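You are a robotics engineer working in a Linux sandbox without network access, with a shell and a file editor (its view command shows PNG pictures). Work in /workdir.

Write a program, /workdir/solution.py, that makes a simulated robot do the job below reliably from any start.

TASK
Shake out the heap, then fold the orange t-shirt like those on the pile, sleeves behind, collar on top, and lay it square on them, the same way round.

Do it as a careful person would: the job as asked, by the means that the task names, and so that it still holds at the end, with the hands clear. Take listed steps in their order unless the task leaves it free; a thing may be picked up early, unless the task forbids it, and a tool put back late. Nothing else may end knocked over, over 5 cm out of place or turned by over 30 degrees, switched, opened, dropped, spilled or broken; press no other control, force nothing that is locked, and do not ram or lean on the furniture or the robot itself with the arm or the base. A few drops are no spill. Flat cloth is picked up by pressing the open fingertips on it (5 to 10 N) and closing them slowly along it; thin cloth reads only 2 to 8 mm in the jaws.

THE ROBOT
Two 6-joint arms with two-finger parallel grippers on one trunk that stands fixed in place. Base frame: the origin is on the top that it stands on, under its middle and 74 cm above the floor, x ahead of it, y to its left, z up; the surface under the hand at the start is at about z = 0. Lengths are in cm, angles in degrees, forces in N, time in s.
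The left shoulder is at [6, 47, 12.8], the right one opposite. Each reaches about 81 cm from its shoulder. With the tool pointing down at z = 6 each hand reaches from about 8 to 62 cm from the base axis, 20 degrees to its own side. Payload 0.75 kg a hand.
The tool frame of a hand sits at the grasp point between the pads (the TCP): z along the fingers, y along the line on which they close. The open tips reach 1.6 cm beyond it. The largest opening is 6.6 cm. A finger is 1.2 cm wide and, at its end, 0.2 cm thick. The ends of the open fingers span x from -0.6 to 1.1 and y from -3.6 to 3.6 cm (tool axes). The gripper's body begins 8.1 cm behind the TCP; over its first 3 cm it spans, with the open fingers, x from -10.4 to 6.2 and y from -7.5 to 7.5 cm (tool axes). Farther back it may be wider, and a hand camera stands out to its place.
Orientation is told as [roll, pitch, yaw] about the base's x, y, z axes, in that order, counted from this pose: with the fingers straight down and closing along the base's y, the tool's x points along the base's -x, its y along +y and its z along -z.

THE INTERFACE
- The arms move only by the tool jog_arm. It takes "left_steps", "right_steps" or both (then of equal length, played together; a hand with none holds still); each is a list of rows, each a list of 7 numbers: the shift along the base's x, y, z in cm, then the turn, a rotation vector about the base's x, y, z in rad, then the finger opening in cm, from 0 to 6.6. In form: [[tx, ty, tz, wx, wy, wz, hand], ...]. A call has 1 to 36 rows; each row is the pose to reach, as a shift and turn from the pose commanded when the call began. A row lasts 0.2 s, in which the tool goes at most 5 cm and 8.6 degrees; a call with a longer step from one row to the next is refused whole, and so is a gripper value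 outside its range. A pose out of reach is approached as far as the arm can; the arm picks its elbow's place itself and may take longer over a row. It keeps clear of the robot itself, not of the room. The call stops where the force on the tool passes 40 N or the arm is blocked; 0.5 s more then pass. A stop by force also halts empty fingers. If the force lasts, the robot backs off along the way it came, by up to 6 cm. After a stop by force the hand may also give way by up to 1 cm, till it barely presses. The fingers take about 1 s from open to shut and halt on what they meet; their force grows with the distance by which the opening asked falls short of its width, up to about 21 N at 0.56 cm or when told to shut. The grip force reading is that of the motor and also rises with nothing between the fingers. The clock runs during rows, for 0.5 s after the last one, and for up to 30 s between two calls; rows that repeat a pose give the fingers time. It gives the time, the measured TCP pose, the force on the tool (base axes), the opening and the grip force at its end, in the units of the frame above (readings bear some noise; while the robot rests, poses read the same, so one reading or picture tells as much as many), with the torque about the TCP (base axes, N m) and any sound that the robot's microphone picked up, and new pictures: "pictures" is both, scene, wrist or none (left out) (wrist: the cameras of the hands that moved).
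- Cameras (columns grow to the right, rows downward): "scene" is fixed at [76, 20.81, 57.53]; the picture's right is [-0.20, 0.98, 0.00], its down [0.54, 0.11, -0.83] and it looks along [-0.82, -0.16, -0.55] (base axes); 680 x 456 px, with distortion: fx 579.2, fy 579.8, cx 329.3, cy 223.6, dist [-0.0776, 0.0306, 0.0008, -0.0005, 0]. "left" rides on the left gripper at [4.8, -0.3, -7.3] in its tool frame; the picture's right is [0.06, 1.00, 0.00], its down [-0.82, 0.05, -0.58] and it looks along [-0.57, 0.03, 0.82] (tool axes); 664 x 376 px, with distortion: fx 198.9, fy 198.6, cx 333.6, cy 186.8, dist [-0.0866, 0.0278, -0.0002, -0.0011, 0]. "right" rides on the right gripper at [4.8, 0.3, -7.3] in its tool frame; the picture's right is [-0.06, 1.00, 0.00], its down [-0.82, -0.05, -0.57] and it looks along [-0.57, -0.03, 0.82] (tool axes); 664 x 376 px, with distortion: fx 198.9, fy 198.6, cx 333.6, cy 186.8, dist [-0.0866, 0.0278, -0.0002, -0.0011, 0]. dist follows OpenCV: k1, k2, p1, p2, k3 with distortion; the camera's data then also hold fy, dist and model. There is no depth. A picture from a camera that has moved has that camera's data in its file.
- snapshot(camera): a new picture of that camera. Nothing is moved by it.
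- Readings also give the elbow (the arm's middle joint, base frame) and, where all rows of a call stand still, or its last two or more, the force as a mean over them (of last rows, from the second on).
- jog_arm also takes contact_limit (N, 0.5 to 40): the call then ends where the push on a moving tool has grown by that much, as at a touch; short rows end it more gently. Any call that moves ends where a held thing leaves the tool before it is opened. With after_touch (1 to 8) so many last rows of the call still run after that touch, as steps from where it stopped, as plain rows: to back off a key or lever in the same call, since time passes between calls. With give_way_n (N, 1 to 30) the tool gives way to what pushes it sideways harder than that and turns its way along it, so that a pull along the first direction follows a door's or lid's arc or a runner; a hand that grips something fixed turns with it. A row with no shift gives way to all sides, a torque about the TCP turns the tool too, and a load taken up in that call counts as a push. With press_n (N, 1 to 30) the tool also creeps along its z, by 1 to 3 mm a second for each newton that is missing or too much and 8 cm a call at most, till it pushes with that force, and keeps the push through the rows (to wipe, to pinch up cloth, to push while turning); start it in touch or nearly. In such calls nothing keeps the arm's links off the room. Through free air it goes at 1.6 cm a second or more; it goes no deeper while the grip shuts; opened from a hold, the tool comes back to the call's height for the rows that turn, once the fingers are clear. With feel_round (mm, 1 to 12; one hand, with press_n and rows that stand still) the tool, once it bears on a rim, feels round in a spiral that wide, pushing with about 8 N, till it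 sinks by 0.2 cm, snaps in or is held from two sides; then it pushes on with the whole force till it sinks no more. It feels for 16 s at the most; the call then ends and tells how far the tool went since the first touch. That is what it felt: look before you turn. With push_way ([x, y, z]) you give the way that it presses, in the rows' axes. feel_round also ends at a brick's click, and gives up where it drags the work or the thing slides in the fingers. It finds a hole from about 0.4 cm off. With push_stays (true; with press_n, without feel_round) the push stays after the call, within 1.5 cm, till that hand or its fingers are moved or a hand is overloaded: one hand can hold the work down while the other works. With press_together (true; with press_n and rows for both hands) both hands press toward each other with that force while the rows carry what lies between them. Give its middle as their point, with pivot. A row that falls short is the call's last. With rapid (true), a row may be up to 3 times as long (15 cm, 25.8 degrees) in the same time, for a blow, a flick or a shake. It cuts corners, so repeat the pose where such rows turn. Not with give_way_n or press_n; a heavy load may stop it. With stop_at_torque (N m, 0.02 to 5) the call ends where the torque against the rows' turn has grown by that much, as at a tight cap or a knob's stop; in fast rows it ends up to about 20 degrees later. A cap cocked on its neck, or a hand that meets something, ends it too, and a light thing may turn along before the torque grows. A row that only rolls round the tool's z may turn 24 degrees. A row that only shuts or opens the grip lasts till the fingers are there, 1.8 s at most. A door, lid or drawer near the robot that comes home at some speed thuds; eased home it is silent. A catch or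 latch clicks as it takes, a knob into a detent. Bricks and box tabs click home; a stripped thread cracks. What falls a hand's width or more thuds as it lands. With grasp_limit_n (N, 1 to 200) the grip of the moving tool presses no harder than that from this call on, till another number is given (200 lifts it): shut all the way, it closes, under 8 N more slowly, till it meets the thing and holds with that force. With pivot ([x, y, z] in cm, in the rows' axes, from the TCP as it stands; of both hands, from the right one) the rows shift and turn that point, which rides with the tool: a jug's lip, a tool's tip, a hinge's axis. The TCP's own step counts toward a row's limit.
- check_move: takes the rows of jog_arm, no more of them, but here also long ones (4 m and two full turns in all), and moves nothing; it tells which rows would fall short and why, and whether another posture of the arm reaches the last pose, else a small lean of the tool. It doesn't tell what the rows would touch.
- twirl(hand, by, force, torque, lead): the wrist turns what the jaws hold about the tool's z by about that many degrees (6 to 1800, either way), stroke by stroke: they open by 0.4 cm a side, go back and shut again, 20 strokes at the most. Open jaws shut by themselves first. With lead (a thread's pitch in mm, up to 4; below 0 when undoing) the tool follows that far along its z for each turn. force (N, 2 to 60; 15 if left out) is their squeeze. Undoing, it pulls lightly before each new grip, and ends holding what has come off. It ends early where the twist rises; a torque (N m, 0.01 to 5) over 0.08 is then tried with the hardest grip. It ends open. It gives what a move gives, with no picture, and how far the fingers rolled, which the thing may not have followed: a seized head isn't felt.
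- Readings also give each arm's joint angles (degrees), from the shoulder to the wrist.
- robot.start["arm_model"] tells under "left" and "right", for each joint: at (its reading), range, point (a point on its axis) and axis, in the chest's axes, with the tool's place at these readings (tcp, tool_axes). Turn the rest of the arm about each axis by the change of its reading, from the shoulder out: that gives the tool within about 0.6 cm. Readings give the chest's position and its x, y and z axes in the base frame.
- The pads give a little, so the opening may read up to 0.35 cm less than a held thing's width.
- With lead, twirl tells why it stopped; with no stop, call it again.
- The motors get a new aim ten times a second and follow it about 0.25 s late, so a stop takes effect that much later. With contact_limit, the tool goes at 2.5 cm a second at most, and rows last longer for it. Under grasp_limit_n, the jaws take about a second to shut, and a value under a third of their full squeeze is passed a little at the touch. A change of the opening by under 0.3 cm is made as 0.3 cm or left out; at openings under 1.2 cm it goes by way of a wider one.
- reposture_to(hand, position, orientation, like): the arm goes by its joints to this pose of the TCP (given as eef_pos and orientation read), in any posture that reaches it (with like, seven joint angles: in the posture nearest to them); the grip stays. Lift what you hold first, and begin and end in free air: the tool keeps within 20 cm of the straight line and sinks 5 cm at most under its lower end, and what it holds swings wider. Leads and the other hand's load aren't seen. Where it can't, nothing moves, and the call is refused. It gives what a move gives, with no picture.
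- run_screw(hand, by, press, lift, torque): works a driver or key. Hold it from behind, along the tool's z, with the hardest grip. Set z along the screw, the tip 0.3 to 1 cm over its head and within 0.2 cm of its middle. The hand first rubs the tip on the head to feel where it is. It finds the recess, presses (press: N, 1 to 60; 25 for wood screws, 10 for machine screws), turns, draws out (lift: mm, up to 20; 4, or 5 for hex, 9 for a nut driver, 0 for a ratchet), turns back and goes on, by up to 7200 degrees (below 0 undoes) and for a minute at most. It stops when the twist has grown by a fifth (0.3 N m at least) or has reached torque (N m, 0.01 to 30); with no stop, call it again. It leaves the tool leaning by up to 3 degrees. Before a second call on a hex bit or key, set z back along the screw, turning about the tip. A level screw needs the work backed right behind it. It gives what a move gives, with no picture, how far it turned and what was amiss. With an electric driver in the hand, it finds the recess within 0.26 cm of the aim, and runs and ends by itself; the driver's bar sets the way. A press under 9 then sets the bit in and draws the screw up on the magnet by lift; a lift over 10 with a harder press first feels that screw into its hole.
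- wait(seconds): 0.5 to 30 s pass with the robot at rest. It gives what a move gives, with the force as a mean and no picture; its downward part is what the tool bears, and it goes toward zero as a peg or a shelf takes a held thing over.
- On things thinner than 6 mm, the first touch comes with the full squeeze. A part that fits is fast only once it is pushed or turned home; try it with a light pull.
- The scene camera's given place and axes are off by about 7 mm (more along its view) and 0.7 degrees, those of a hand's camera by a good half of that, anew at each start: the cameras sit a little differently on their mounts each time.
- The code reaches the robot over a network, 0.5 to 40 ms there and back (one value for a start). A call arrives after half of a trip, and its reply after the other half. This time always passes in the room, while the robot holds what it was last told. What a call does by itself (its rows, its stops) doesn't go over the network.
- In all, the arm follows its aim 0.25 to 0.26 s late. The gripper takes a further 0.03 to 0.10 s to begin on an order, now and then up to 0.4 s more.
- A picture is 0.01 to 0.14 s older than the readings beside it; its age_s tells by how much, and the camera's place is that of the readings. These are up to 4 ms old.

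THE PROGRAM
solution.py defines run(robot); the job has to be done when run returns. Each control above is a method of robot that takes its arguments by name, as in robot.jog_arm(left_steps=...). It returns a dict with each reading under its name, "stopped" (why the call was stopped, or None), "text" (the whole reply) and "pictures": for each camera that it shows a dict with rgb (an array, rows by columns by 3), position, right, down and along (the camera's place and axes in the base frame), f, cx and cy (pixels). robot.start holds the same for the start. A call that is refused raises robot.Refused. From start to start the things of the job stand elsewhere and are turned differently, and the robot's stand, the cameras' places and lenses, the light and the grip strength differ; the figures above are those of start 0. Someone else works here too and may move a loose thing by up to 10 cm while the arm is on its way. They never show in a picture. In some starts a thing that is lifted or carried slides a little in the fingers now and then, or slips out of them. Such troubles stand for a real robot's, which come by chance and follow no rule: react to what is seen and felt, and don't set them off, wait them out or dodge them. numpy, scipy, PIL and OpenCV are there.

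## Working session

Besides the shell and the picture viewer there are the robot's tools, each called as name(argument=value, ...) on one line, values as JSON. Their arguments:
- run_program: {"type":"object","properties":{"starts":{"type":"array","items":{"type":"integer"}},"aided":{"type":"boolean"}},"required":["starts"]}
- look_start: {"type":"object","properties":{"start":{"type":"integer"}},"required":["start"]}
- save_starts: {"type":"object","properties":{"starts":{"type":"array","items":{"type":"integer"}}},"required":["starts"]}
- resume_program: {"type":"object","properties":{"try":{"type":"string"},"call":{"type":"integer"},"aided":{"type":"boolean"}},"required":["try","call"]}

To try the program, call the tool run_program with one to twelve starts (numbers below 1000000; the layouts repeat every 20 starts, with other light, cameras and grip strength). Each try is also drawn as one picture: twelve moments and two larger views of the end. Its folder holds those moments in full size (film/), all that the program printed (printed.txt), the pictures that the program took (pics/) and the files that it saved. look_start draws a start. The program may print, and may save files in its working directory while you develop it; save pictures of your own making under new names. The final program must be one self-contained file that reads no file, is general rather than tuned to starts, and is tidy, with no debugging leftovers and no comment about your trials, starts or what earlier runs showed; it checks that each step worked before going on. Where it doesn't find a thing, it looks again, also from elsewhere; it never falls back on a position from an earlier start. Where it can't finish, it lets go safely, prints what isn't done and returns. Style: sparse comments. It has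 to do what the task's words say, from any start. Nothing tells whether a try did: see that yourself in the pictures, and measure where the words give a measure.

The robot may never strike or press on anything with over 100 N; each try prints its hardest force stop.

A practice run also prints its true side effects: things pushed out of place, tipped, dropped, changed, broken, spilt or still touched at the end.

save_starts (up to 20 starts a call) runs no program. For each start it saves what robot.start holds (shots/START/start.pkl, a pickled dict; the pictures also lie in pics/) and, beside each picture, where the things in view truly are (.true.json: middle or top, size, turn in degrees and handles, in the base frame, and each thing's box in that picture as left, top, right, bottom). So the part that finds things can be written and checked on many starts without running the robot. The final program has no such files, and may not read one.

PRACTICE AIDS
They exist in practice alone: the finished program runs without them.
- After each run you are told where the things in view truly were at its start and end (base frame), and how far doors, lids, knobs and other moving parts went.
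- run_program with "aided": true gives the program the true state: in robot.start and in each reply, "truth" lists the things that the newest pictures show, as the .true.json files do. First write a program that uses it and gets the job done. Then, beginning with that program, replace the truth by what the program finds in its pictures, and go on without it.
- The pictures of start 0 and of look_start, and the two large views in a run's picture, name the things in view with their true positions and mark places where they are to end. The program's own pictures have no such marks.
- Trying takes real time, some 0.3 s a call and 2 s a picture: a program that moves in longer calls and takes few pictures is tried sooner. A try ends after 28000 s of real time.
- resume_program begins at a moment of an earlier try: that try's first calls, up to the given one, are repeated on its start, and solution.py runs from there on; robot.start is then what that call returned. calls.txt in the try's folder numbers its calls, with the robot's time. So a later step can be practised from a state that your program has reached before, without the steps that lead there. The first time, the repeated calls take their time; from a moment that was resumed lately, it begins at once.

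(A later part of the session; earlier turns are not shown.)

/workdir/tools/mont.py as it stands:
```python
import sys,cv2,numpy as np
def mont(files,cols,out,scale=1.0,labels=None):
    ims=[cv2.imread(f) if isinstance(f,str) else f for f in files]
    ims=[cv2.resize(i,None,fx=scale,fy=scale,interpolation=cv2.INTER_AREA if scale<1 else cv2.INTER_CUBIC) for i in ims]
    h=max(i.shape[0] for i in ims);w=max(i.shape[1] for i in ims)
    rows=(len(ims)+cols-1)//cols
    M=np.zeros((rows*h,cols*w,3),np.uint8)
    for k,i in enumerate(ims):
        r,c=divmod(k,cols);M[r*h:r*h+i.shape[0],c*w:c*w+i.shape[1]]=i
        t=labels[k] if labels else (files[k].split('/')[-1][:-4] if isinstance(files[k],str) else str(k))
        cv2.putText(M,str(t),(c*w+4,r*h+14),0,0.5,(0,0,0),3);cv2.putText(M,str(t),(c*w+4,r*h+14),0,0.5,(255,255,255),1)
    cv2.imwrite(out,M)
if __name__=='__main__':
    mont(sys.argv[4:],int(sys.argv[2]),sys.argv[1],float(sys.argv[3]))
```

```bash
cd /workdir; ls runs/002_start2 runs/002_start2/*/ ; cat runs/002_start2/calls.txt; head -c 5000 runs/002_start2/printed.txt; python3 tools/mont.py v/a.png 3 0.9 runs/002_start2/s0*.png
```

```text
runs/002_start2:
calls.txt
film
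film.png
pics
printed.txt
s00_left_top.pkl
s00_left_top.png
s01_right_top.pkl
s01_right_top.png
s02_scene_.pkl
s02_scene_.png
s03_left_pre.pkl
s03_left_pre.png
s04_left_shut.pkl
s04_left_shut.png
s05_right_hang.pkl
s05_right_hang.png
s06_scene_.pkl
s06_scene_.png
s07_right_hang.pkl
s07_right_hang.png
s08_scene_.pkl
s08_scene_.png
s09_left_.pkl
s09_left_.png
solution.py

runs/002_start2/film/:
00_0s.png
01_1s.png
02_1s.png
03_6s.png
04_6s.png
05_12s.png
06_12s.png
07_15s.png
08_15s.png
09_17s.png
10_17s.png
11_17s.png

runs/002_start2/pics/:
000_left.json
000_left.png
000_right.json
000_right.png
000_scene.json
000_scene.png
002_left.json
002_left.png
003_right.json
003_right.png
004_scene.json
004_scene.png
008_left.json
008_left.png
011_left.json
011_left.png
013_right.json
013_right.png
014_scene.json
014_scene.png
016_right.json
016_right.png
017_scene.json
017_scene.png
018_left.json
018_left.png
1 1.2 s jog_arm
2 1.2 s snapshot
3 1.3 s snapshot
4 1.3 s snapshot
5 4.7 s jog_arm
6 6.5 s jog_arm
7 6.5 s snapshot
8 12.1 s jog_arm
9 12.1 s snapshot
10 14.9 s jog_arm
11 14.9 s snapshot
12 15.0 s snapshot
13 16.7 s jog_arm
14 16.7 s snapshot
15 16.8 s snapshot
16 16.8 s snapshot
[{'name': 'orange t-shirt', 'centre': [29.5, -2.0, 3.2], 'corners': [[39.3, -4.5, 0.6], [30.6, 7.3, 0.5], [19.9, 3.9, 1.1], [29.0, -13.2, 0.8]], 'top_z': 10.9, 'own_corners': [[22.5, -2.2, 0.2], [28.6, -2.1, 0.2], [32.5, -11.6, 0.1], [23.8, 6.0, 0.5]], 'lies_open': 0.19, 'neck': [37.9, -1.8, 0.3]}, {'name': 'folded orange t-shirt', 'centre': [35.4, 35.0, 3.1], 'size': [18.9, 22.9, 2.1], 'yaw': -110.0, 'tilt': 0, 'foot_top_z': [2.1, 4.2]}, {'name': 'folded orange t-shirt', 'centre': [34.8, 34.6, 1.0], 'size': [18.9, 22.9, 2.1], 'yaw': -113.0, 'tilt': 0, 'foot_top_z': [-0.2, 2.2]}, {'name': 'nozzle cap',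 'centre': [30.2, -38.8, 1.0], 'size': [1.5, 1.5, 2.0], 'yaw': -90.0, 'tilt': 0, 'foot_top_z': [0.0, 2.0]}, {'name': 'trailer nozzle', 'centre': [35.0, -38.8, 1.7], 'size': [1.8, 1.8, 3.4], 'yaw': -90.0, 'tilt': 0, 'foot_top_z': [0.0, 3.4]}, {'name': 'trailer lid', 'centre': [40.8, -38.8, 1.3], 'size': [3.5, 3.5, 2.5], 'yaw': -90.0, 'tilt': 0, 'foot_top_z': [0.0, 2.5]}, {'name': 'slip trailer bottle', 'centre': [48.5, -38.8, 4.2], 'size': [5.2, 5.2, 8.4], 'yaw': -90.0, 'tilt': 0, 'foot_top_z': [0.0, 8.4]}, {'name': 'shirt basket', 'centre': [64.1, 34.2, 3.0], 'size': [27.0, 22.0, 6.0], 'yaw': -88.0, 'tilt': 0, 'foot_top_z': [0.0, 6.0]}]
[go] t=1.2 real=1 stopped None
     l [33.6, 17.24, 31.55] [0.2, 14.7, 0.2] F [-6.1, 4.8, -5.3] w 0.0 26.2
     r [31.17, -19.06, 33.33] [-0.2, 14.8, -0.2] F [-5.3, -5.3, -5.2] w 6.6 0.1
t: 1.2
left_eef_pos: [33.6, 17.24, 31.55]
left_orientation: [0.2, 14.7, 0.2]
left_ft_force: [-6.1, 4.8, -5.3]
left_torque: [-0.07, -0.11, 0.07]
left_gripper_width: 0.0
left_finger_force: 26.2
left_joint angles: [42.4, 22.7, 0.0, 42.3, 12.0, 125.5, 48.6]
left_elbow: [18.6, 35.51, 38.19]
left hand out of reach, approached as far as the arm can: row 3 (row 3: joint 5 at its end (1 is at the shoulder); short by 1.7 cm and 3.0 degrees)
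right_eef_pos: [31.17, -19.06, 33.33]
right_orientation: [-0.2, 14.8, -0.2]
right_ft_force: [-5.3, -5.3, -5.2]
right_torque: [0.03, -0.14, -0.06]
right_gripper_width: 6.6
right_finger_force: 0.1
right_joint angles: [42.7, 16.2, 0.0, 48.7, 12.2, 125.6, 49.1]
right_elbow: [16.4, -37.38, 39.91]
right hand out of reach, approached as far as the arm can: row 3 (row 3: joint 5 at its end (1 is at the shoulder); short by 1.5 cm and 3.0 degrees)
left joints allow a turn about the tool's z of: [220.0, -120.0]
right joints allow a turn about the tool's z of: [120.0, -220.0]
chest position: [-0.01, 0.0, 12.79]
chest axes: [[1.0, 0.0, 0.0], [0.0, 1.0, 0.0], [0.0, 0.0, 1.0]]
   TRUTH {'centre': [29.5, -2.0, 3.2], 'top_z': 10.9, 'own_corners': [[22.5, -2.2, 0.2], [28.6, -2.1, 0.2], [32.5, -11.6, 0.1], [23.8, 6.0, 0.5]], 'lies_open': 0.19, 'neck': [37.9, -1.8, 0.3]}
  snap s00_left_top real=2 ['stopped', 'text', 'taken', 'truth', 'pictures']
   TRUTH {'centre': [29.5, -2.0, 3.2], 'top_z': 10.9, 'own_corners': [[22.5, -2.2, 0.2], [28.6, -2.1, 0.2], [32.5, -11.6, 0.1], [23.8, 6.0, 0.5]], 'lies_open': 0.19, 'neck': [37.9, -1.8, 0.3]}
  snap s01_right_top real=3 ['stopped', 'text', 'taken', 'truth', 'pictures']
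   TRUTH {'centre': [29.5, -2.0, 3.2], 'top_z': 10.9, 'own_corners': [[22.5, -2.2, 0.2], [28.6, -2.1, 0.2], [32.5, -11.6, 0.1], [23.8, 6.0, 0.5]], 'lies_open': 0.19, 'neck': [37.9, -1.8, 0.3]}
  snap s02_scene_ real=4 ['stopped', 'text', 'taken', 'truth', 'pictures']
[go] t=4.7 real=6 stopped None
     l [29.27, -1.9, 17.71] [0.0, 0.3, -0.7] F [-4.5, 10.1, -4.6] w 6.6 0.0
     r [29.95, -29.99, 30.42] [0.4, -59.7, 90.3] F [1.1, 1.0, 1.4] w 6.6 0.0
[go] t=6.5 real=9 stopped None
     l [29.53, -1.96, 5.82] [0.3, -0.2, 0.2] F [2.2, -3.9, 2.2] w 6.6 0.1
     r [29.9, -30.02, 30.4] [0.4, -60.0, 90.4] F [0.2, 0.1, 1.7] w 6.6 0.0
   TRUTH {'centre': [29.4, -1.9, 2.5], 'top_z': 8.1, 'own_corners': [[22.5, -2.2, 0.1], [28.5, -2.3, 0.2], [32.5, -11.6, 0.1], [23.8, 6.0, 0.5]], 'lies_open': 0.19, 'neck': [37.9, -1.8, 0.3]}
  snap s03_left_pre real=11 ['stopped', 'text', 'taken', 'truth', 'pictures']
[go] t=12.1 real=33 stopped None
     l [29.53, -1.91, 5.67] [0.3, -0.1, 0.2] F [1.8, -3.7, 1.7] w 0.76 11.2
     r [29.89, -30.01, 30.33] [0.7, -60.0, 90.2] F [0.2, 0.7, 0.8] w 6.6 0.1
   TRUTH {'centre': [29.5, -1.9, 2.5], 'top_z': 8.1, 'own_corners': [[22.4, -2.3, 0.1], [28.5, -2.4, 0.1], [32.4, -11.6, 0.1], [23.8, 6.0, 0.5]], 'lies_open': 0.19, 'neck': [38.1, -1.6, 0.4]}
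  snap s04_left_shut real=34 ['stopped', 'text', 'taken', 'truth', 'pictures']
[go] t=14.9 real=47 stopped None
     l [35.44, 4.73, 45.29] [-1.2, -44.4, -54.3] F [-2.9, 5.9, -7.7] w 0.69 10.2
     r [29.88, -30.01, 30.31] [0.8, -60.0, 90.1] F [0.3, 0.0, 1.2] w 6.6 0.0
   TRUTH {'centre': [37.2, 2.7, 38.1], 'top_z': 50.3, 'own_corners': [[30.5, 2.9, 30.0], [35.1, 2.8, 36.3], [39.5, -4.9, 31.8], [37.4, 10.6, 21.0]], 'lies_open': 0.13, 'neck': [46.1, 0.1, 32.7]}
  snap s05_right_hang real=49 ['stopped', 'text', 'taken', 'truth', 'pictures']
   TRUTH {'centre': [37.1, 2.7, 38.1], 'top_z': 50.3, 'own_corners': [[30.4, 2.9, 30.1]
```

View /workdir/runs/002_start2/film.png

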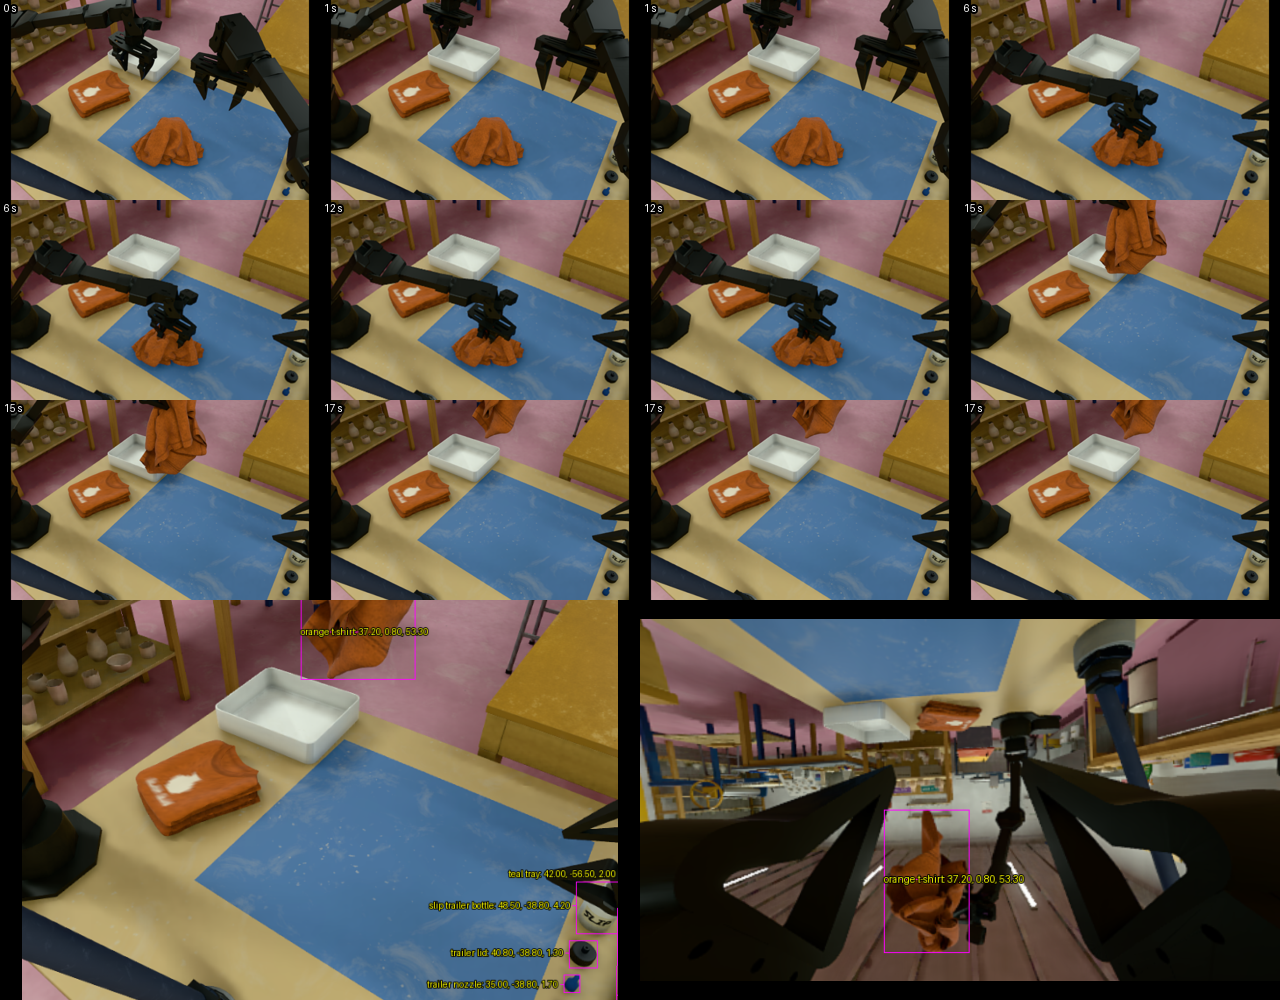

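View /workdir/v/a.png

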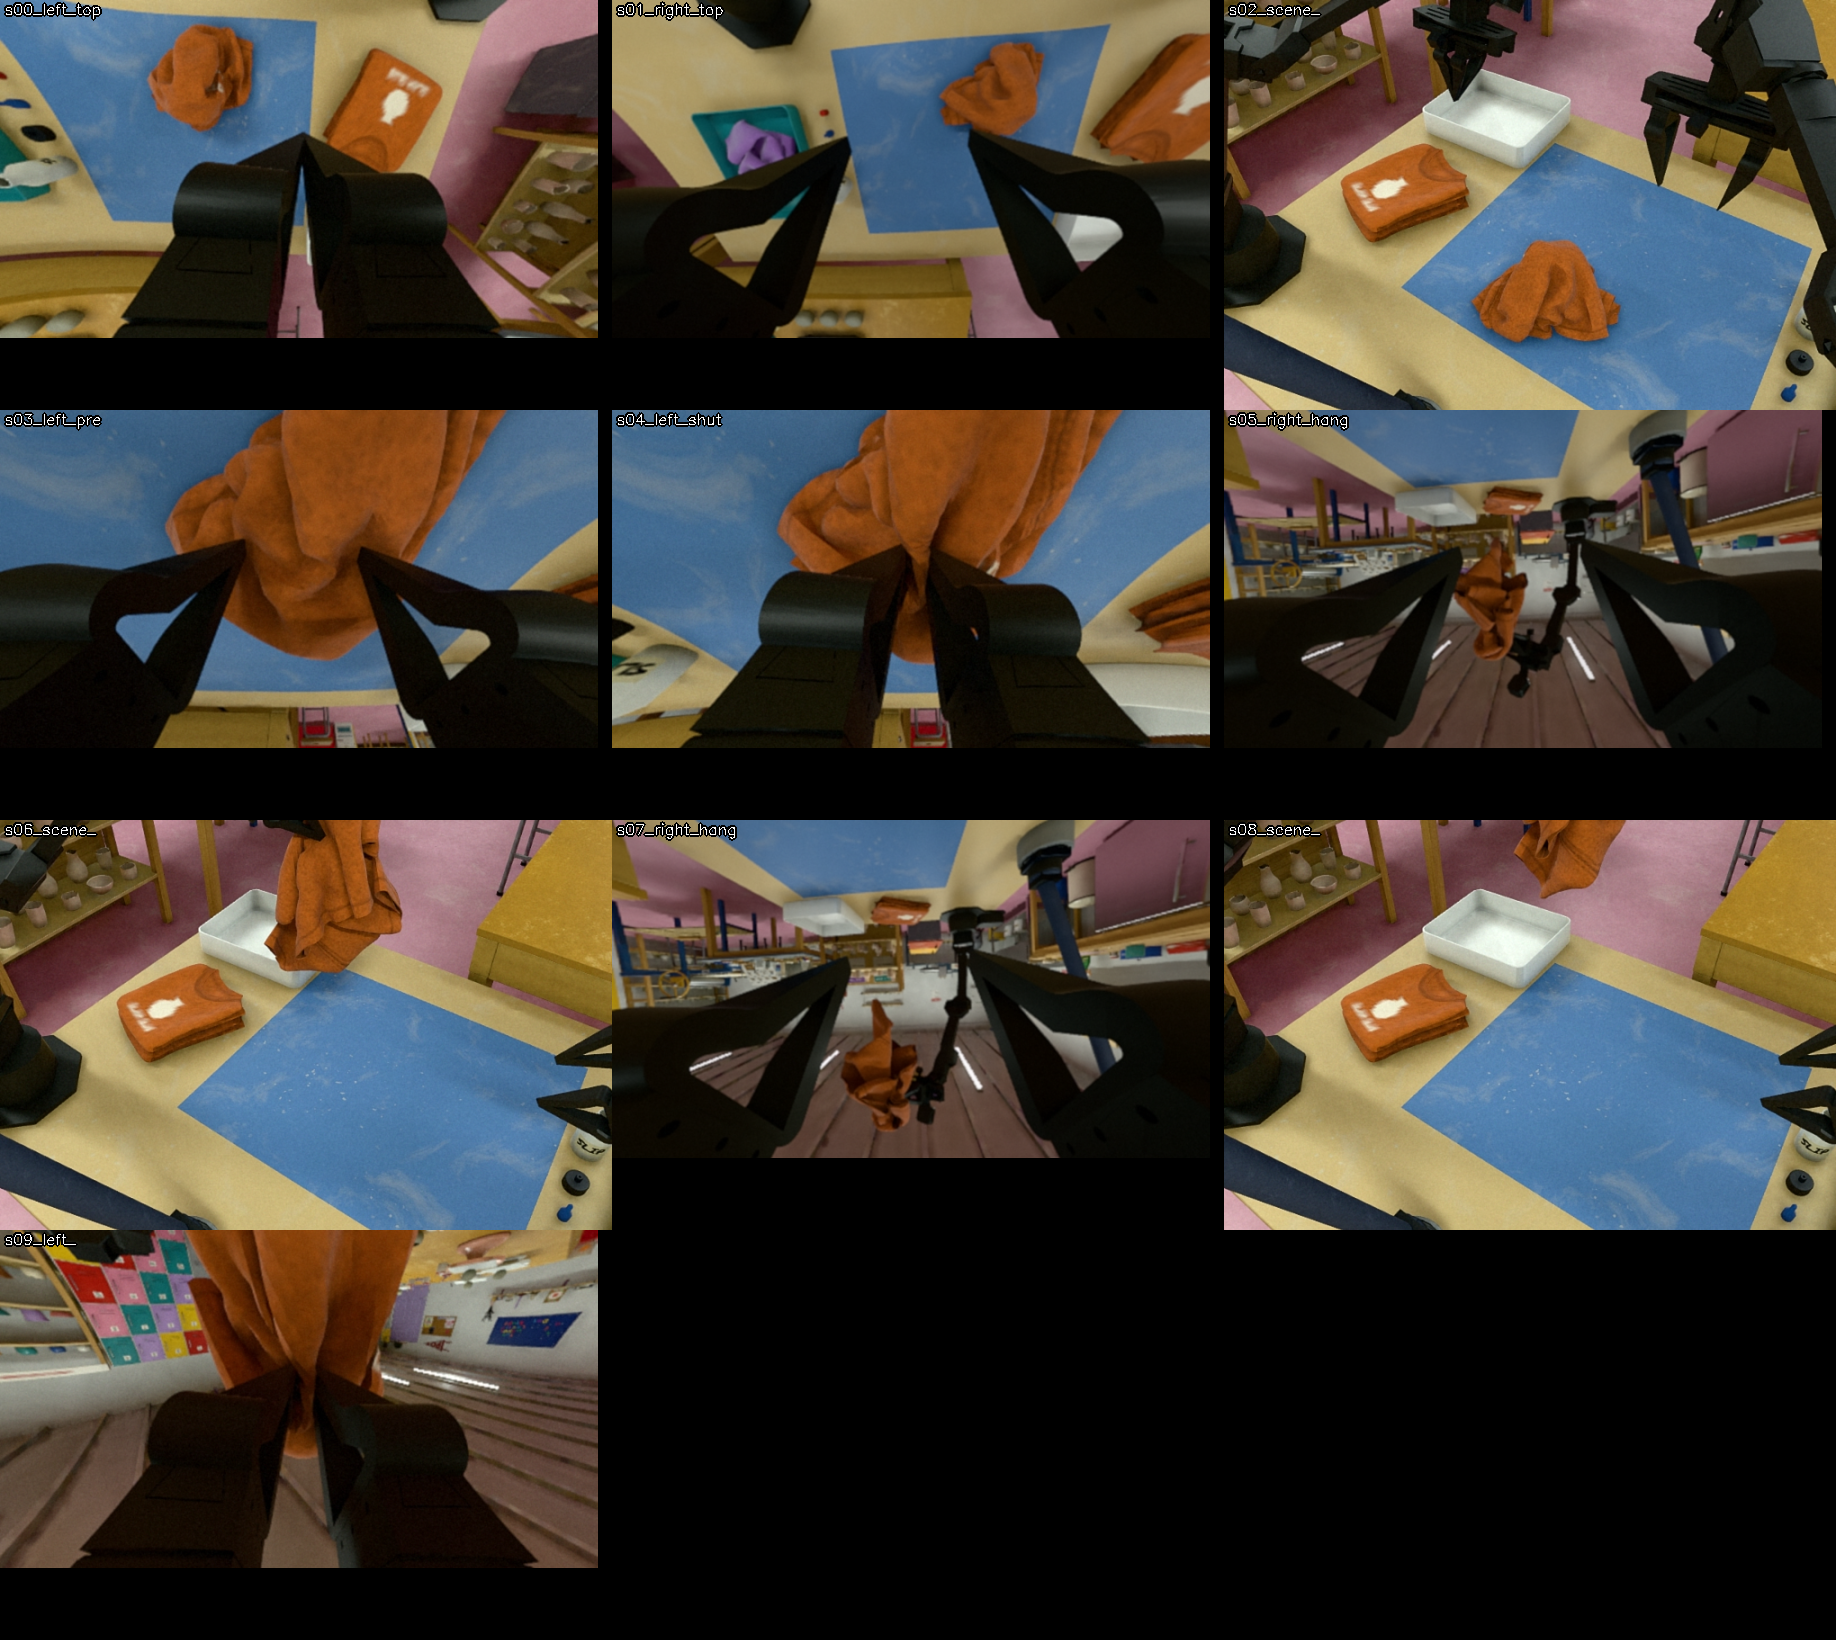

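```bash
cd /workdir; which gcc cc g++ clang tcc; python3 -c "import numba" ; python3 -V; cat > dev/lib0.py <<'E'
import time, pickle
import numpy as np, cv2
from scipy.spatial.transform import Rotation as Rot

R0 = np.diag([-1.0, 1.0, -1.0])
SH = {'left': np.array([6, 47, 12.8]), 'right': np.array([6, -47, 12.8])}
OTHER = {'left': 'right', 'right': 'left'}
SIDE = {'left': 1, 'right': -1}

def rpy(r, p, y):
    return Rot.from_euler('xyz', [r, p, y], degrees=True).as_matrix() @ R0

def ypr(yaw, lean=0, spin=0):
    return Rot.from_euler('ZYZ', [yaw, -lean, spin], degrees=True).as_matrix() @ R0

def azim(h, p):
    return np.degrees(np.arctan2(p[1] - SH[h][1], p[0] - SH[h][0]))

def out(h, p, lean=0, spin=0):
    return ypr(azim(h, p), lean, spin)

def ik(h, p, R):
    w = np.array(p, float) - 19.97 * R[:, 2] - SH[h]
    az = np.arctan2(w[1], w[0]); d = np.linalg.norm(w)
    if d > 60.55: return None
    bend = np.arccos((d * d - 30.59 ** 2 - 900) / (60 * 30.59))
    up = np.arctan2(np.hypot(w[0], w[1]), w[2]) - np.arctan2(30 * np.sin(bend), 30.59 + 30 * np.cos(bend))
    F = Rot.from_euler('ZY', [az, up + bend]).as_matrix()
    a, b_, c = Rot.from_matrix(F.T @ R).as_euler('ZYZ', degrees=True)
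    if abs(a) > 120: a, b_, c = a - 180 * np.sign(a), -b_, c - 180 * np.sign(c)
    return np.round([np.degrees(az), np.degrees(up) - 11.3, np.degrees(bend) + 11.3, a, b_, c, d], 1)

class Bot:
    def __init__(s, robot):
        s.r = robot; s.last = robot.start; s.n = 0; s.t0 = time.time(); s.calls = 0
        s.w = {h: min(6.6, max(0, s.last[h + '_gripper_width'])) for h in SH}
        for h in SH:
            if s.w[h] < 2.5: s.w[h] = 0
        s.tr = robot.start.get('truth')
    def pos(s, h): return np.array(s.last[h + '_eef_pos'], float)
    def rot(s, h): return rpy(*s.last[h + '_orientation'])
    def take(s, res, tag='', hands=SH):
        s.last = res; s.calls += 1
        print('#%d [%s] t=%.1f real=%.0f' % (s.calls, tag, res['t'], time.time() - s.t0), res['stopped'] or '', ' | '.join('%s %s %s F%s w %s/%s' % (h[0], res[h + '_eef_pos'], res[h + '_orientation'], res[h + '_ft_force'], res[h + '_gripper_width'], res[h + '_finger_force']) for h in hands))
        for l in res['text'].split('\n'):
            if not l.startswith(('t:', 'left_', 'right_', 'chest', 'left joints allow', 'right joints allow')): print('      >', l)
        return res
    def path(s, left=None, right=None, step=4.5, turn=8.2, tag='go', **kw):
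        """each hand: list of waypoints (pos, R, opening[, rows])"""
        ways = {h: t for h, t in (('left', left), ('right', right)) if t is not None}
        cur = {h: (s.pos(h), s.rot(h), s.w[h]) for h in ways}
        seq = {h: [cur[h]] for h in ways}
        for k in range(max(len(w) for w in ways.values())):
            n = 1; nxt = {}
            for h, w in ways.items():
                t = tuple(w[k]) if k < len(w) else ()
                t = t + (None,) * (4 - len(t))
                p = cur[h][0] if t[0] is None else np.array(t[0], float)
                R = cur[h][1] if t[1] is None else t[1]
                nxt[h] = (p, R, cur[h][2] if t[2] is None else t[2])
                ang = np.degrees(Rot.from_matrix(R @ cur[h][1].T).magnitude())
                n = max(n, int(np.ceil(np.linalg.norm(p - cur[h][0]) / step - 1e-6)), int(np.ceil(ang / turn - 1e-6)), t[3] or 1)
            for h in ways:
                (p0, A, w0), (p1, B, w1) = cur[h], nxt[h]
                rv = Rot.from_matrix(B @ A.T).as_rotvec()
                for i in range(1, n + 1):
                    seq[h].append((p0 + (p1 - p0) * i / n, Rot.from_rotvec(rv * i / n).as_matrix() @ A, w0 + (w1 - w0) * i / n))
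            cur = nxt
        N = len(next(iter(seq.values())))
        for a in range(0, N - 1, 36):
            args = {}
            for h in ways:
                p0, A, _ = seq[h][a]
                args[h + '_steps'] = [[float(x) for x in np.r_[p - p0, Rot.from_matrix(R @ A.T).as_rotvec(), np.clip(w, 0, 6.6)]] for p, R, w in seq[h][a + 1:a + 37]]
                s.w[h] = args[h + '_steps'][-1][6]
            res = s.take(s.r.jog_arm(**args, **kw), tag, ways)
            if res['stopped']: break
        return res
    def go(s, left=None, right=None, **kw):
        return s.path(left=None if left is None else [left], right=None if right is None else [right], **kw)
    def one(s, h, *way, **kw):
        return s.path(**{h: list(way)}, **kw)
    def snap(s, cam, tag=''):
        res = s.r.snapshot(camera=cam); s.calls += 1
        p = res['pictures'][cam]
        p = dict(p); p['cam'] = cam; p['state'] = {k: v for k, v in s.last.items() if k != 'pictures'}; p['truth'] = res.get('truth')
        name = 's%02d_%s_%s' % (s.n, cam, tag); s.n += 1
        pickle.dump(p, open(name + '.pkl', 'wb')); cv2.imwrite(name + '.png', p['rgb'][..., ::-1])
        print('#%d snap' % s.calls, name)
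        if res.get('truth'):
            s.tr = res['truth']
            t = s.shirt()
            if t: print('   TRUTH', {k: v for k, v in t.items() if k not in ('name', 'box', 'corners')})
        return p
    def shirt(s):
        for t in s.tr or []:
            if t['name'] == 'orange t-shirt': return t
E
cat > dev/e2.py <<'E'
def shake(b, h, n=3, amp=12):
    p = b.pos(h); way = []
    for i in range(n):
        way += [(p - [0, 0, amp],), (p - [0, 0, amp],), (p,), (p,)]
    b.one(h, *way, (p, None, None, 3), step=15, rapid=True, tag='shake')

def take_low(b, h):
    o = OTHER[h]
    b.snap(h, 'hang'); b.snap('scene')
    cs = np.array(b.shirt()['own_corners']); c = cs[cs[:, 2].argmin()]
    print('LOW', cs[:, 2].argmin(), c, np.linalg.norm(c - b.pos(o)))
    R = out(h, c, 65)
    g = c + [0, 0, 2.0] + R[:, 2] * 1.0
    b.one(h, (g - 9 * R[:, 2], R, 6.6))
    b.snap(h, 'near')
    cs = np.array(b.shirt()['own_corners']); c = cs[cs[:, 2].argmin()]
    g = c + [0, 0, 2.0] + R[:, 2] * 1.0
    b.one(h, (g, R, 6.6), (None, None, 0, 5), (None, None, 0, 2))
    b.snap(h, 'got')

def run(robot):
    b = Bot(robot)
    c = np.array(b.shirt()['centre'])
    g = np.r_[c[:2], 5]
    look = np.array([22, -25, 18.])
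    b.path(left=[(g + [0, 0, 12], out('left', g, 10), 6.6), (g,)], right=[(look, out('right', look, 60), 6.6)])
    b.one('left', (None, None, 0, 5), (None, None, 0, 2))
    top = np.array([35, 5, 58])
    b.one('left', (g + [0, 0, 15],), (top, out('left', top, 70)))
    shake(b, 'left')
    take_low(b, 'right')
    b.one('left', (None, None, 6.6, 3))
    look = np.array([22, 25, 30.]); top = np.array([35, -10, 70])
    b.one('left', (b.pos('left') - 12 * b.rot('left')[:, 2] + [0, 0, 8], out('left', top, 60)), (look + [0, 0, 20], out('left', look, 60)))
    b.path(right=[(top, out('right', top, 100))], left=[(look - [0, 0, 12], out('left', look, 60))])
    shake(b, 'right')
    take_low(b, 'left')
    d = np.linalg.norm(b.pos('left') - b.pos('right'))
    print('dist', d)
    L = np.array([40, d / 2 - 1, 42]); Rr = np.array([40, -d / 2 + 1, 42])
    b.go(left=(L, ypr(-60, 60)), right=(Rr, ypr(60, 60)))
    b.snap('scene'); b.snap('left'); b.snap('right')
E
cat dev/lib0.py dev/e2.py > solution.py; cd dev; python3 -c "
from lib0 import *
print(ik('left',[30.77, 28.38, 32.65],rpy(0.5, 0.6, -0.1)), ik('right',[29.88, -30.02, 30.29],rpy(0.9, -60.0, 90.0)))
for h,p,l in [('left',[35,5,58],70),('right',[35,-10,70],100),('right',[22,-25,18],60),('left',[22,25,50],60),('left',[35,-10,10],65)]: print(ik(h,p,out(h,p,l)))
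print(ik('left',[40,30,42],ypr(-60,60)))
"
```

```text
Python 3.13.15
[-37.   -6.1  78.    0.  108.9 -36.8  50.6] [ -0.7 -22.  117.   60.   89.1 -94.6  36.6]
None
[51.9 10.  22.7  0.  47.3 -0.  60.3]
[ 54.  -49.  156.5  -0.   12.5   0.   18.1]
[-54.  -36.3  85.9  -0.   70.4   0.   48.2]
[-63.   31.8  91.9   0.   -8.8   0.   46.2]
[ -4.6 -17.4  90.4 -48.9  71.1  56.3  46.7]
which: no gcc in (/usr/local/sbin:/usr/local/bin:/usr/sbin:/usr/bin:/sbin:/bin)
which: no cc in (/usr/local/sbin:/usr/local/bin:/usr/sbin:/usr/bin:/sbin:/bin)
which: no g++ in (/usr/local/sbin:/usr/local/bin:/usr/sbin:/usr/bin:/sbin:/bin)
which: no clang in (/usr/local/sbin:/usr/local/bin:/usr/sbin:/usr/bin:/sbin:/bin)
which: no tcc in (/usr/local/sbin:/usr/local/bin:/usr/sbin:/usr/bin:/sbin:/bin)
Traceback (most recent call last):
  File "<string>", line 1, in <module>
    import numba
ModuleNotFoundError: No module named 'numba'
```

run_program(starts=[2,3,4,6], aided=true)

```text
start 2: the program ran to its end; ended at 59 s after 24 calls; force stops 0; side effects: club shirt is still touched; picture: runs/003_start2/film.png
truly, at the start (base frame, cm): orange t-shirt middle [29.5, -2.0, 3.2], its own corners (two of the hem, then the upper outer ends) [[22.5, -2.2, 0.2], [28.6, -2.1, 0.2], [32.5, -11.6, 0.1], [23.8, 6.0, 0.5]], the middle of its top edge [37.9, -1.8, 0.3], 19% lying open; folded orange t-shirt middle [35.4, 35.0, 3.1], turned -110.0 degrees; folded orange t-shirt middle [34.8, 34.6, 1.0], turned -113.0 degrees; nozzle cap middle [30.2, -38.8, 1.0], turned -90.0 degrees; trailer nozzle middle [35.0, -38.8, 1.7], turned -90.0 degrees; trailer lid middle [40.8, -38.8, 1.3], turned -90.0 degrees; slip trailer bottle middle [48.5, -38.8, 4.2], turned -90.0 degrees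; shirt basket middle [64.1, 34.2, 3.0], turned -88.0 degrees
truly, at the end (base frame, cm): orange t-shirt middle [41.0, 0.7, 32.2], its own corners (two of the hem, then the upper outer ends) [[42.5, -10.0, 14.4], [41.3, 18.9, 20.6], [40.0, 19.4, 37.7], [40.0, -18.7, 39.9]], the middle of its top edge [39.4, -1.2, 26.6], 17% lying open; folded orange t-shirt middle [35.4, 35.0, 3.1], turned -110.0 degrees; folded orange t-shirt middle [34.8, 34.6, 1.0], turned -113.0 degrees; slip trailer bottle middle [48.5, -38.8, 4.2], turned -90.0 degrees; trailer lid middle [40.8, -38.8, 1.3], turned -90.0 degrees; trailer nozzle middle [35.0, -38.8, 1.7], turned -90.0 degrees
far as the arm can: row 1 (row 1: the arm is stretched; short by 3.8 cm and 2.0 degrees)
#13 [go] t=36.8 real=183  l [21.78, 25.66, 18.86] [0.0, -60.8, -53.9] F[2.5, -2.2, 0.3] w 6.6/0.1 | r [35.0, -9.33, 69.94] [179.3, -80.2, -127.0] F[-1.9, -3.7, -4.8] w 0.26/10.9
      > right hand out of reach, approached as far as the arm can: row 10 (row 10: the arm is stretched; short by 0.8 cm and 1.0 degrees)
#14 [shake] t=45.0 real=220  r [35.21, -9.53, 69.7] [179.7, -80.5, -127.9] F[-4.0, -3.9, -7.4] w 0.26/10.6
#15 snap s04_left_hang
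   TRUTH {'centre': [36.2, -9.5, 47.4], 'top_z': 72.0, 'own_corners': [[38.7, -16.8, 42.7], [40.1, -7.5, 25.8], [36.2, -13.2, 26.4], [35.5, -7.3, 69.8]], 'lies_open': 0.11, 'neck': [31.8, -8.4, 47.2]}
#16 snap s05_scene_
   TRUTH {'centre': [36.2, -9.5, 47.4], 'top_z': 72.0, 'own_corners': [[38.8, -16.8, 42.7], [40.1, -7.4, 25.8], [36.2, -13.2, 26.4], [35.5, -7.3, 69.8]], 'lies_open': 0.11, 'neck': [31.9, -8.4, 47.2]}
LOW 1 [40.1 -7.4 25.8] 44.22283346869579
#17 [go] t=47.3 real=233  l [36.06, -1.03, 30.45] [-0.2, -64.6, -57.6] F[-2.0, 5.1, -2.4] w 6.6/0.0
#18 snap s06_left_near
   TRUTH {'centre': [36.1, -9.6, 47.4], 'top_z': 72.0, 'own_corners': [[38.8, -17.0, 42.8], [40.2, -7.5, 25.8], [36.2, -13.5, 26.4], [35.5, -7.3, 69.8]], 'lies_open': 0.11, 'neck': [31.8, -8.5, 47.2]}
#19 [go] t=56.4 real=269  l [40.75, -8.53, 27.32] [0.2, -64.9, -58.3] F[0.3, 0.8, 0.6] w 0.0/30.5
#20 snap s07_left_got
   TRUTH {'centre': [37.3, -10.3, 47.4], 'top_z': 72.1, 'own_corners': [[39.1, -17.8, 43.1], [43.8, -7.0, 26.4], [38.1, -13.6, 26.4], [35.5, -7.3, 69.8]], 'lies_open': 0.11, 'neck': [32.1, -8.6, 47.2]}
dist 42.796879559145424
#21 [go] t=58.8 real=286  l [40.58, 20.08, 41.56] [-2.4, -59.5, -58.0] F[1.4, -1.6, -3.2] w 0.0/25.9 | r [40.13, -20.52, 41.75] [1.5, -60.1, 59.1] F[3.1, 2.3, 1.9] w 0.26/11.0
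#22 snap s08_scene_
   TRUTH {'centre': [41.1, 1.1, 32.6], 'top_z': 43.5, 'own_corners': [[43.9, -8.5, 14.9], [41.1, 19.7, 22.4], [39.7, 19.4, 37.9], [40.0, -18.7, 39.9]], 'lies_open': 0.19, 'neck': [38.9, -1.2, 26.7]}
#23 snap s09_left_
   TRUTH {'centre': [41.1, 1.0, 32.4], 'top_z': 43.5, 'own_corners': [[43.1, -9.1, 14.6], [41.0, 19.5, 21.8], [39.9, 19.4, 37.8], [40.0, -18.7, 39.9]], 'lies_open': 0.18, 'neck': [39.0, -1.2, 26.6]}
#24 snap s10_right_
   TRUTH {'centre': [41.0, 0.8, 32.3], 'top_z': 43.5, 'own_corners': [[42.6, -9.7, 14.5], [41.1, 19.1, 21.0], [40.0, 19.4, 37.8], [40.0, -18.7, 39.9]], 'lies_open': 0.17, 'neck': [39.3, -1.2, 26.6]}

start 3: the program ran to its end; ended at 55 s after 24 calls; force stops 0; side effects: club shirt is still touched; picture: runs/003_start3/film.png
truly, at the start (base frame, cm): orange t-shirt middle [28.8, -0.8, 3.2], its own corners (two of the hem, then the upper outer ends) [[29.7, 2.5, 0.1], [31.0, -3.3, 0.2], [30.9, -12.8, 0.1], [23.6, 3.8, 0.1]], the middle of its top edge [29.8, -2.5, 5.5], 19% lying open; folded orange t-shirt middle [32.7, 32.8, 3.1], turned -96.0 degrees; folded orange t-shirt middle [32.5, 31.4, 1.0], turned -99.0 degrees; nozzle cap middle [30.2, -38.8, 1.0], turned -90.0 degrees; trailer nozzle middle [35.0, -38.8, 1.7], turned -90.0 degrees; trailer lid middle [40.8, -38.8, 1.3], turned -90.0 degrees; slip trailer bottle middle [48.5, -38.8, 4.2], turned -90.0 degrees; shirt basket middle [61.6, 35.9, 3.0], turned -87.0 degrees
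truly, at the end (base frame, cm): orange t-shirt middle [41.8, -2.3, 28.3], its own corners (two of the hem, then the upper outer ends) [[39.1, -23.6, 41.0], [39.5, -7.5, 18.3], [40.6, 18.8, 40.8], [44.2, -14.2, 13.2]], the middle of its top edge [41.4, 8.9, 17.6], 21% lying open; folded orange t-shirt middle [32.7, 32.8, 3.1], turned -96.0 degrees; slip trailer bottle middle [48.5, -38.8, 4.2], turned -90.0 degrees; folded orange t-shirt middle [32.5, 31.4, 1.0], turned -99.0 degrees; trailer lid middle [40.8, -38.8, 1.3], turned -90.0 degrees; trailer nozzle middle [35.0, -38.8, 1.7], turned -90.0 degrees; nozzle cap middle [30.2, -38.8, 1.0], turned -90.0 degrees
.4 real=159  l [34.86, 3.82, 54.19] [0.5, -64.0, -56.6] F[1.8, -2.8, 1.3] w 6.58/0.1
      > left hand out of reach, approached as far as the arm can: row 1 (row 1: the arm is stretched; short by 3.9 cm and 2.0 degrees)
#13 [go] t=36.9 real=173  l [21.4, 25.98, 18.73] [0.6, -61.4, -54.8] F[1.1, -2.5, 2.5] w 6.58/0.0 | r [35.37, -8.92, 69.51] [179.2, -80.8, -127.2] F[-0.7, -0.9, -1.0] w 0.26/7.7
#14 [shake] t=46.6 real=211  r [35.74, -8.92, 69.53] [179.4, -80.2, -127.2] F[-1.5, -1.6, -3.5] w 0.24/7.9
#15 snap s04_left_hang
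   TRUTH {'centre': [38.0, -7.3, 46.1], 'top_z': 71.2, 'own_corners': [[36.0, -10.0, 67.2], [41.5, -12.4, 48.3], [33.8, -12.0, 23.9], [42.0, -6.8, 41.6]], 'lies_open': 0.1, 'neck': [44.4, -3.5, 32.1]}
#16 snap s05_scene_
   TRUTH {'centre': [38.0, -7.3, 46.1], 'top_z': 71.2, 'own_corners': [[36.0, -10.0, 67.2], [41.5, -12.4, 48.3], [33.9, -11.9, 23.9], [42.0, -6.8, 41.6]], 'lies_open': 0.1, 'neck': [44.4, -3.5, 32.1]}
LOW 2 [ 33.9 -11.9  23.9] 45.76420981509459
#17 [go] t=48.8 real=222  l [30.9, -5.02, 28.71] [-0.2, -64.2, -63.9] F[-2.9, 5.1, -1.9] w 6.58/0.0
#18 snap s06_left_near
   TRUTH {'centre': [38.2, -7.0, 46.1], 'top_z': 71.2, 'own_corners': [[36.0, -10.0, 67.2], [41.6, -12.2, 48.3], [34.4, -11.5, 23.8], [42.2, -6.6, 41.6]], 'lies_open': 0.1, 'neck': [44.8, -3.2, 32.2]}
#19 [go] t=52.5 real=239  l [34.82, -12.72, 24.99] [0.4, -65.0, -65.4] F[-0.8, 2.7, 1.2] w 0.15/22.1
#20 snap s07_left_got
   TRUTH {'centre': [38.6, -7.7, 46.1], 'top_z': 71.2, 'own_corners': [[36.0, -10.0, 67.2], [41.8, -12.6, 48.4], [35.6, -15.5, 24.4], [42.2, -6.9, 41.6]], 'lies_open': 0.11, 'neck': [44.9, -2.7, 32.1]}
dist 44.68308180956189
#21 [go] t=54.9 real=256  l [40.66, 21.18, 41.77] [-2.2, -59.5, -57.8] F[0.2, -1.2, -3.2] w 0.13/21.6 | r [39.89, -22.09, 42.34] [1.0, -60.2, 58.7] F[5.9, 2.6, 3.6] w 0.24/8.1
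#22 snap s08_scene_
   TRUTH {'centre': [41.9, -2.1, 28.4], 'top_z': 43.7, 'own_corners': [[39.2, -23.6, 41.1], [39.9, -7.7, 18.6], [41.1, 18.9, 40.7], [44.3, -14.2, 13.5]], 'lies_open': 0.2, 'neck': [41.9, 9.4, 17.6]}
#23 snap s09_left_
   TRUTH {'centre': [41.9, -2.2, 28.3], 'top_z': 43.6, 'own_corners': [[39.1, -23.6, 41.1], [39.7, -7.7, 18.4], [40.6, 18.8, 40.8], [44.2, -14.1, 13.4]], 'lies_open': 0.21, 'neck': [41.7, 9.1, 17.5]}
#24 snap s10_right_
   TRUTH {'centre': [41.9, -2.3, 28.3], 'top_z': 43.6, 'own_corners': [[39.1, -23.6, 41.1], [39.5, -7.5, 18.3], [40.6, 18.8, 40.8], [44.2, -14.1, 13.3]], 'lies_open': 0.21, 'neck': [41.5, 9.0, 17.5]}

start 4: the program ran to its end; ended at 46 s after 24 calls; force stops 0; side effects: club shirt is still touched; picture: runs/003_start4/film.png
truly, at the start (base frame, cm): orange t-shirt middle [24.2, 0.8, 3.2], its own corners (two of the hem, then the upper outer ends) [[23.3, -2.5, 0.1], [22.0, 3.3, 0.2], [22.1, 12.8, 0.1], [29.4, -3.8, 0.1]], the middle of its top edge [23.2, 2.5, 5.5], 19% lying open; folded orange t-shirt middle [29.6, 30.7, 3.1], turned -87.0 degrees; folded orange t-shirt middle [29.7, 30.0, 1.0], turned -90.0 degrees; trailer nozzle middle [30.0, -33.8, 1.7], turned -90.0 degrees; trailer lid middle [35.8, -33.8, 1.3], turned -90.0 degrees; slip trailer bottle middle [43.5, -33.8, 4.2], turned -90.0 degrees; nozzle cap middle [25.2, -33.8, 1.0], turned -90.0 degrees; shirt basket middle [58.7, 41.5, 3.0], turned -89.0 degrees; purple towel middle [35.4, -50.8, 2.4], its own corners [[27.3, -52.5, 0.7], [37.9, -43.2, 0.8], [49.0, -53.1, 0.7], [29.3, -61.0, 1.0]], 30% lying open
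truly, at the end (base frame, cm): orange t-shirt middle [40.5, 4.3, 35.9], its own corners (two of the hem, then the upper outer ends) [[39.8, -9.4, 40.9], [40.4, -8.7, 41.0], [40.4, 6.7, 22.4], [47.6, 7.1, 20.8]], the middle of its top edge [37.4, 18.7, 28.6], 20% lying open
 17.85] [0.4, -59.4, -54.5] F[0.9, -2.5, 2.1] w 6.55/0.1 | r [35.15, -9.16, 69.87] [179.5, -80.2, -127.0] F[-1.9, -1.0, -1.8] w 0.19/24.2
      > right hand out of reach, approached as far as the arm can: row 11 (row 11: the arm is stretched; short by 0.8 cm and 0.0 degrees)
#14 [shake] t=39.8 real=193  r [35.56, -9.44, 69.08] [-179.2, -80.5, -128.3] F[-3.8, -4.4, -9.5] w 0.19/24.0
#15 snap s04_left_hang
   TRUTH {'centre': [37.4, -7.5, 55.7], 'top_z': 72.5, 'own_corners': [[37.0, -9.3, 67.8], [36.6, -8.7, 68.2], [39.6, -11.7, 41.6], [43.1, -13.7, 43.5]], 'lies_open': 0.12, 'neck': [38.5, -3.1, 39.4]}
#16 snap s05_scene_
   TRUTH {'centre': [37.4, -7.4, 55.7], 'top_z': 72.5, 'own_corners': [[37.0, -9.3, 67.8], [36.6, -8.7, 68.2], [39.7, -11.6, 41.6], [43.2, -13.6, 43.4]], 'lies_open': 0.12, 'neck': [38.5, -3.1, 39.4]}
LOW 2 [ 39.7 -11.6  41.6] 27.873923297591244
#17 [go] t=42.6 real=210  l [37.05, -5.64, 46.3] [-0.9, -64.6, -59.1] F[-4.2, 7.0, -6.1] w 6.55/0.0
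#18 snap s06_left_near
   TRUTH {'centre': [37.7, -7.9, 55.8], 'top_z': 72.5, 'own_corners': [[37.0, -9.3, 67.9], [36.7, -8.7, 68.3], [40.1, -12.4, 41.9], [43.6, -14.5, 43.8]], 'lies_open': 0.12, 'neck': [39.1, -4.2, 39.3]}
#19 [go] t=43.5 real=215  l [37.48, -6.39, 45.9] [-0.8, -64.6, -59.2] F[-0.9, 3.0, -1.6] w 6.55/0.1
      > left hand out of reach, approached as far as the arm can: row 1 (row 1: the arm is stretched; short by 3.4 cm and 0.0 degrees)
#20 snap s07_left_got
   TRUTH {'centre': [37.8, -8.0, 55.8], 'top_z': 72.5, 'own_corners': [[37.0, -9.3, 67.9], [36.7, -8.7, 68.3], [40.4, -12.4, 41.9], [43.0, -14.8, 43.9]], 'lies_open': 0.12, 'neck': [39.5, -4.1, 39.4]}
dist 23.47894375818469
#21 [go] t=45.7 real=229  l [40.2, 10.52, 41.71] [-0.3, -59.9, -60.2] F[4.7, -5.3, 3.7] w 0.4/7.2 | r [39.0, -10.48, 42.96] [0.1, -60.6, 59.7] F[-0.6, 1.6, 1.1] w 0.19/24.2
#22 snap s08_scene_
   TRUTH {'centre': [40.5, 4.5, 35.9], 'top_z': 47.4, 'own_corners': [[39.8, -9.4, 41.0], [40.4, -8.7, 41.1], [39.3, 6.0, 22.6], [47.9, 8.0, 20.9]], 'lies_open': 0.21, 'neck': [38.3, 19.4, 28.9]}
#23 snap s09_left_
   TRUTH {'centre': [40.6, 4.4, 35.9], 'top_z': 47.3, 'own_corners': [[39.8, -9.4, 40.9], [40.4, -8.7, 41.0], [39.8, 6.2, 22.5], [48.0, 7.8, 20.9]], 'lies_open': 0.21, 'neck': [37.9, 19.1, 28.7]}
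#24 snap s10_right_
   TRUTH {'centre': [40.5, 4.4, 35.9], 'top_z': 47.3, 'own_corners': [[39.8, -9.4, 40.9], [40.4, -8.7, 41.0], [40.2, 6.5, 22.5], [47.7, 7.3, 20.8]], 'lies_open': 0.21, 'neck': [37.5, 18.8, 28.6]}

start 6: the program ran to its end; ended at 47 s after 24 calls; force stops 0; side effects: club shirt is still touched; picture: runs/003_start6/film.png
truly, at the start (base frame, cm): orange t-shirt middle [28.5, 2.0, 3.2], its own corners (two of the hem, then the upper outer ends) [[35.5, 2.2, 0.2], [29.4, 2.1, 0.2], [25.5, 11.6, 0.1], [34.2, -6.1, 0.5]], the middle of its top edge [20.1, 1.8, 0.3], 19% lying open; folded orange t-shirt middle [31.6, 38.4, 3.1], turned -85.0 degrees; trailer nozzle middle [35.0, -33.8, 1.7], turned -90.0 degrees; nozzle cap middle [30.2, -33.8, 1.0], turned -90.0 degrees; folded orange t-shirt middle [31.8, 37.8, 1.0], turned -88.0 degrees; trailer lid middle [40.8, -33.8, 1.3], turned -90.0 degrees; slip trailer bottle middle [48.5, -33.8, 4.2], turned -90.0 degrees
truly, at the end (base frame, cm): orange t-shirt middle [40.0, -1.2, 30.3], its own corners (two of the hem, then the upper outer ends) [[45.0, 1.9, 19.0], [41.8, 17.8, 39.7], [39.7, 10.1, 11.2], [40.2, -20.2, 39.8]], the middle of its top edge [40.2, -13.8, 22.2], 21% lying open; slip trailer bottle middle [48.5, -33.8, 4.2], turned -90.0 degrees; trailer lid middle [40.8, -33.8, 1.3], turned -90.0 degrees; trailer nozzle middle [35.0, -33.8, 1.7], turned -90.0 degrees; folded orange t-shirt middle [31.6, 38.4, 3.1], turned -85.0 degrees; nozzle cap middle [30.2, -33.8, 1.0], turned -90.0 degrees
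r as the arm can: row 1 (row 1: the arm is stretched; short by 3.9 cm and 2.0 degrees)
#13 [go] t=34.6 real=186  l [21.49, 25.42, 18.78] [-0.3, -60.3, -53.4] F[1.6, -1.7, 1.2] w 6.55/0.0 | r [35.6, -9.63, 69.98] [-179.6, -79.7, -128.7] F[-1.4, -2.2, -4.7] w 0.31/10.7
#14 [shake] t=37.4 real=199  r [35.35, -9.41, 70.12] [179.1, -79.3, -127.4] F[-0.7, -2.6, -3.0] w 0.31/11.1
      > right hand out of reach, approached as far as the arm can: row 3 (row 3: the arm is stretched; short by 0.5 cm and 0.0 degrees)
#15 snap s04_left_hang
   TRUTH {'centre': [34.6, -7.5, 47.8], 'top_z': 72.9, 'own_corners': [[38.8, -2.5, 40.9], [38.6, -2.5, 25.6], [35.1, -13.8, 27.9], [36.5, -7.6, 69.5]], 'lies_open': 0.12, 'neck': [41.9, -8.4, 52.1]}
#16 snap s05_scene_
   TRUTH {'centre': [34.6, -7.5, 47.6], 'top_z': 72.8, 'own_corners': [[38.7, -2.6, 40.7], [38.5, -2.4, 25.4], [34.9, -14.0, 27.8], [36.6, -7.5, 69.3]], 'lies_open': 0.12, 'neck': [41.9, -8.4, 51.9]}
LOW 1 [38.5 -2.4 25.4] 45.37555509302339
#17 [go] t=39.5 real=213  l [34.51, 3.87, 29.95] [0.1, -64.9, -56.9] F[-4.1, 3.8, -2.7] w 6.55/0.0
#18 snap s06_left_near
   TRUTH {'centre': [34.4, -7.6, 47.7], 'top_z': 72.8, 'own_corners': [[39.3, -2.7, 40.8], [38.2, -3.0, 25.4], [34.6, -14.2, 27.8], [36.6, -7.5, 69.3]], 'lies_open': 0.12, 'neck': [41.9, -8.5, 52.0]}
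#19 [go] t=44.4 real=242  l [38.97, -3.69, 27.0] [0.3, -64.7, -56.7] F[-1.0, 2.6, -0.1] w 0.23/33.1
#20 snap s07_left_got
   TRUTH {'centre': [35.1, -8.4, 47.7], 'top_z': 72.9, 'own_corners': [[40.9, -3.9, 40.9], [40.3, -6.8, 25.6], [34.6, -13.9, 27.8], [36.6, -7.5, 69.4]], 'lies_open': 0.11, 'neck': [42.4, -10.0, 52.3]}
dist 43.472246318772164
#21 [go] t=46.6 real=257  l [40.23, 20.47, 41.36] [-2.3, -59.4, -57.9] F[-0.4, 0.1, -3.4] w 0.23/32.8 | r [39.9, -21.39, 41.81] [1.0, -60.2, 59.2] F[2.5, 2.4, 2.6] w 0.31/10.7
#22 snap s08_scene_
   TRUTH {'centre': [39.9, -1.1, 30.3], 'top_z': 43.9, 'own_corners': [[45.2, 2.0, 19.0], [41.8, 17.8, 39.7], [40.3, 10.0, 11.0], [40.3, -20.2, 39.8]], 'lies_open': 0.22, 'neck': [40.4, -13.7, 22.3]}
#23 snap s09_left_
   TRUTH {'centre': [40.0, -1.1, 30.3], 'top_z': 43.9, 'own_corners': [[45.1, 1.9, 19.0], [41.8, 17.8, 39.7], [39.9, 10.1, 11.1], [40.2, -20.2, 39.8]], 'lies_open': 0.21, 'neck': [40.3, -13.7, 22.2]}
#24 snap s10_right_
   TRUTH {'centre': [40.0, -1.2, 30.3], 'top_z': 43.8, 'own_corners': [[45.0, 1.9, 19.0], [41.8, 17.8, 39.7], [39.7, 10.1, 11.2], [40.2, -20.2, 39.8]], 'lies_open': 0.21, 'neck': [40.2, -13.7, 22.2]}
```

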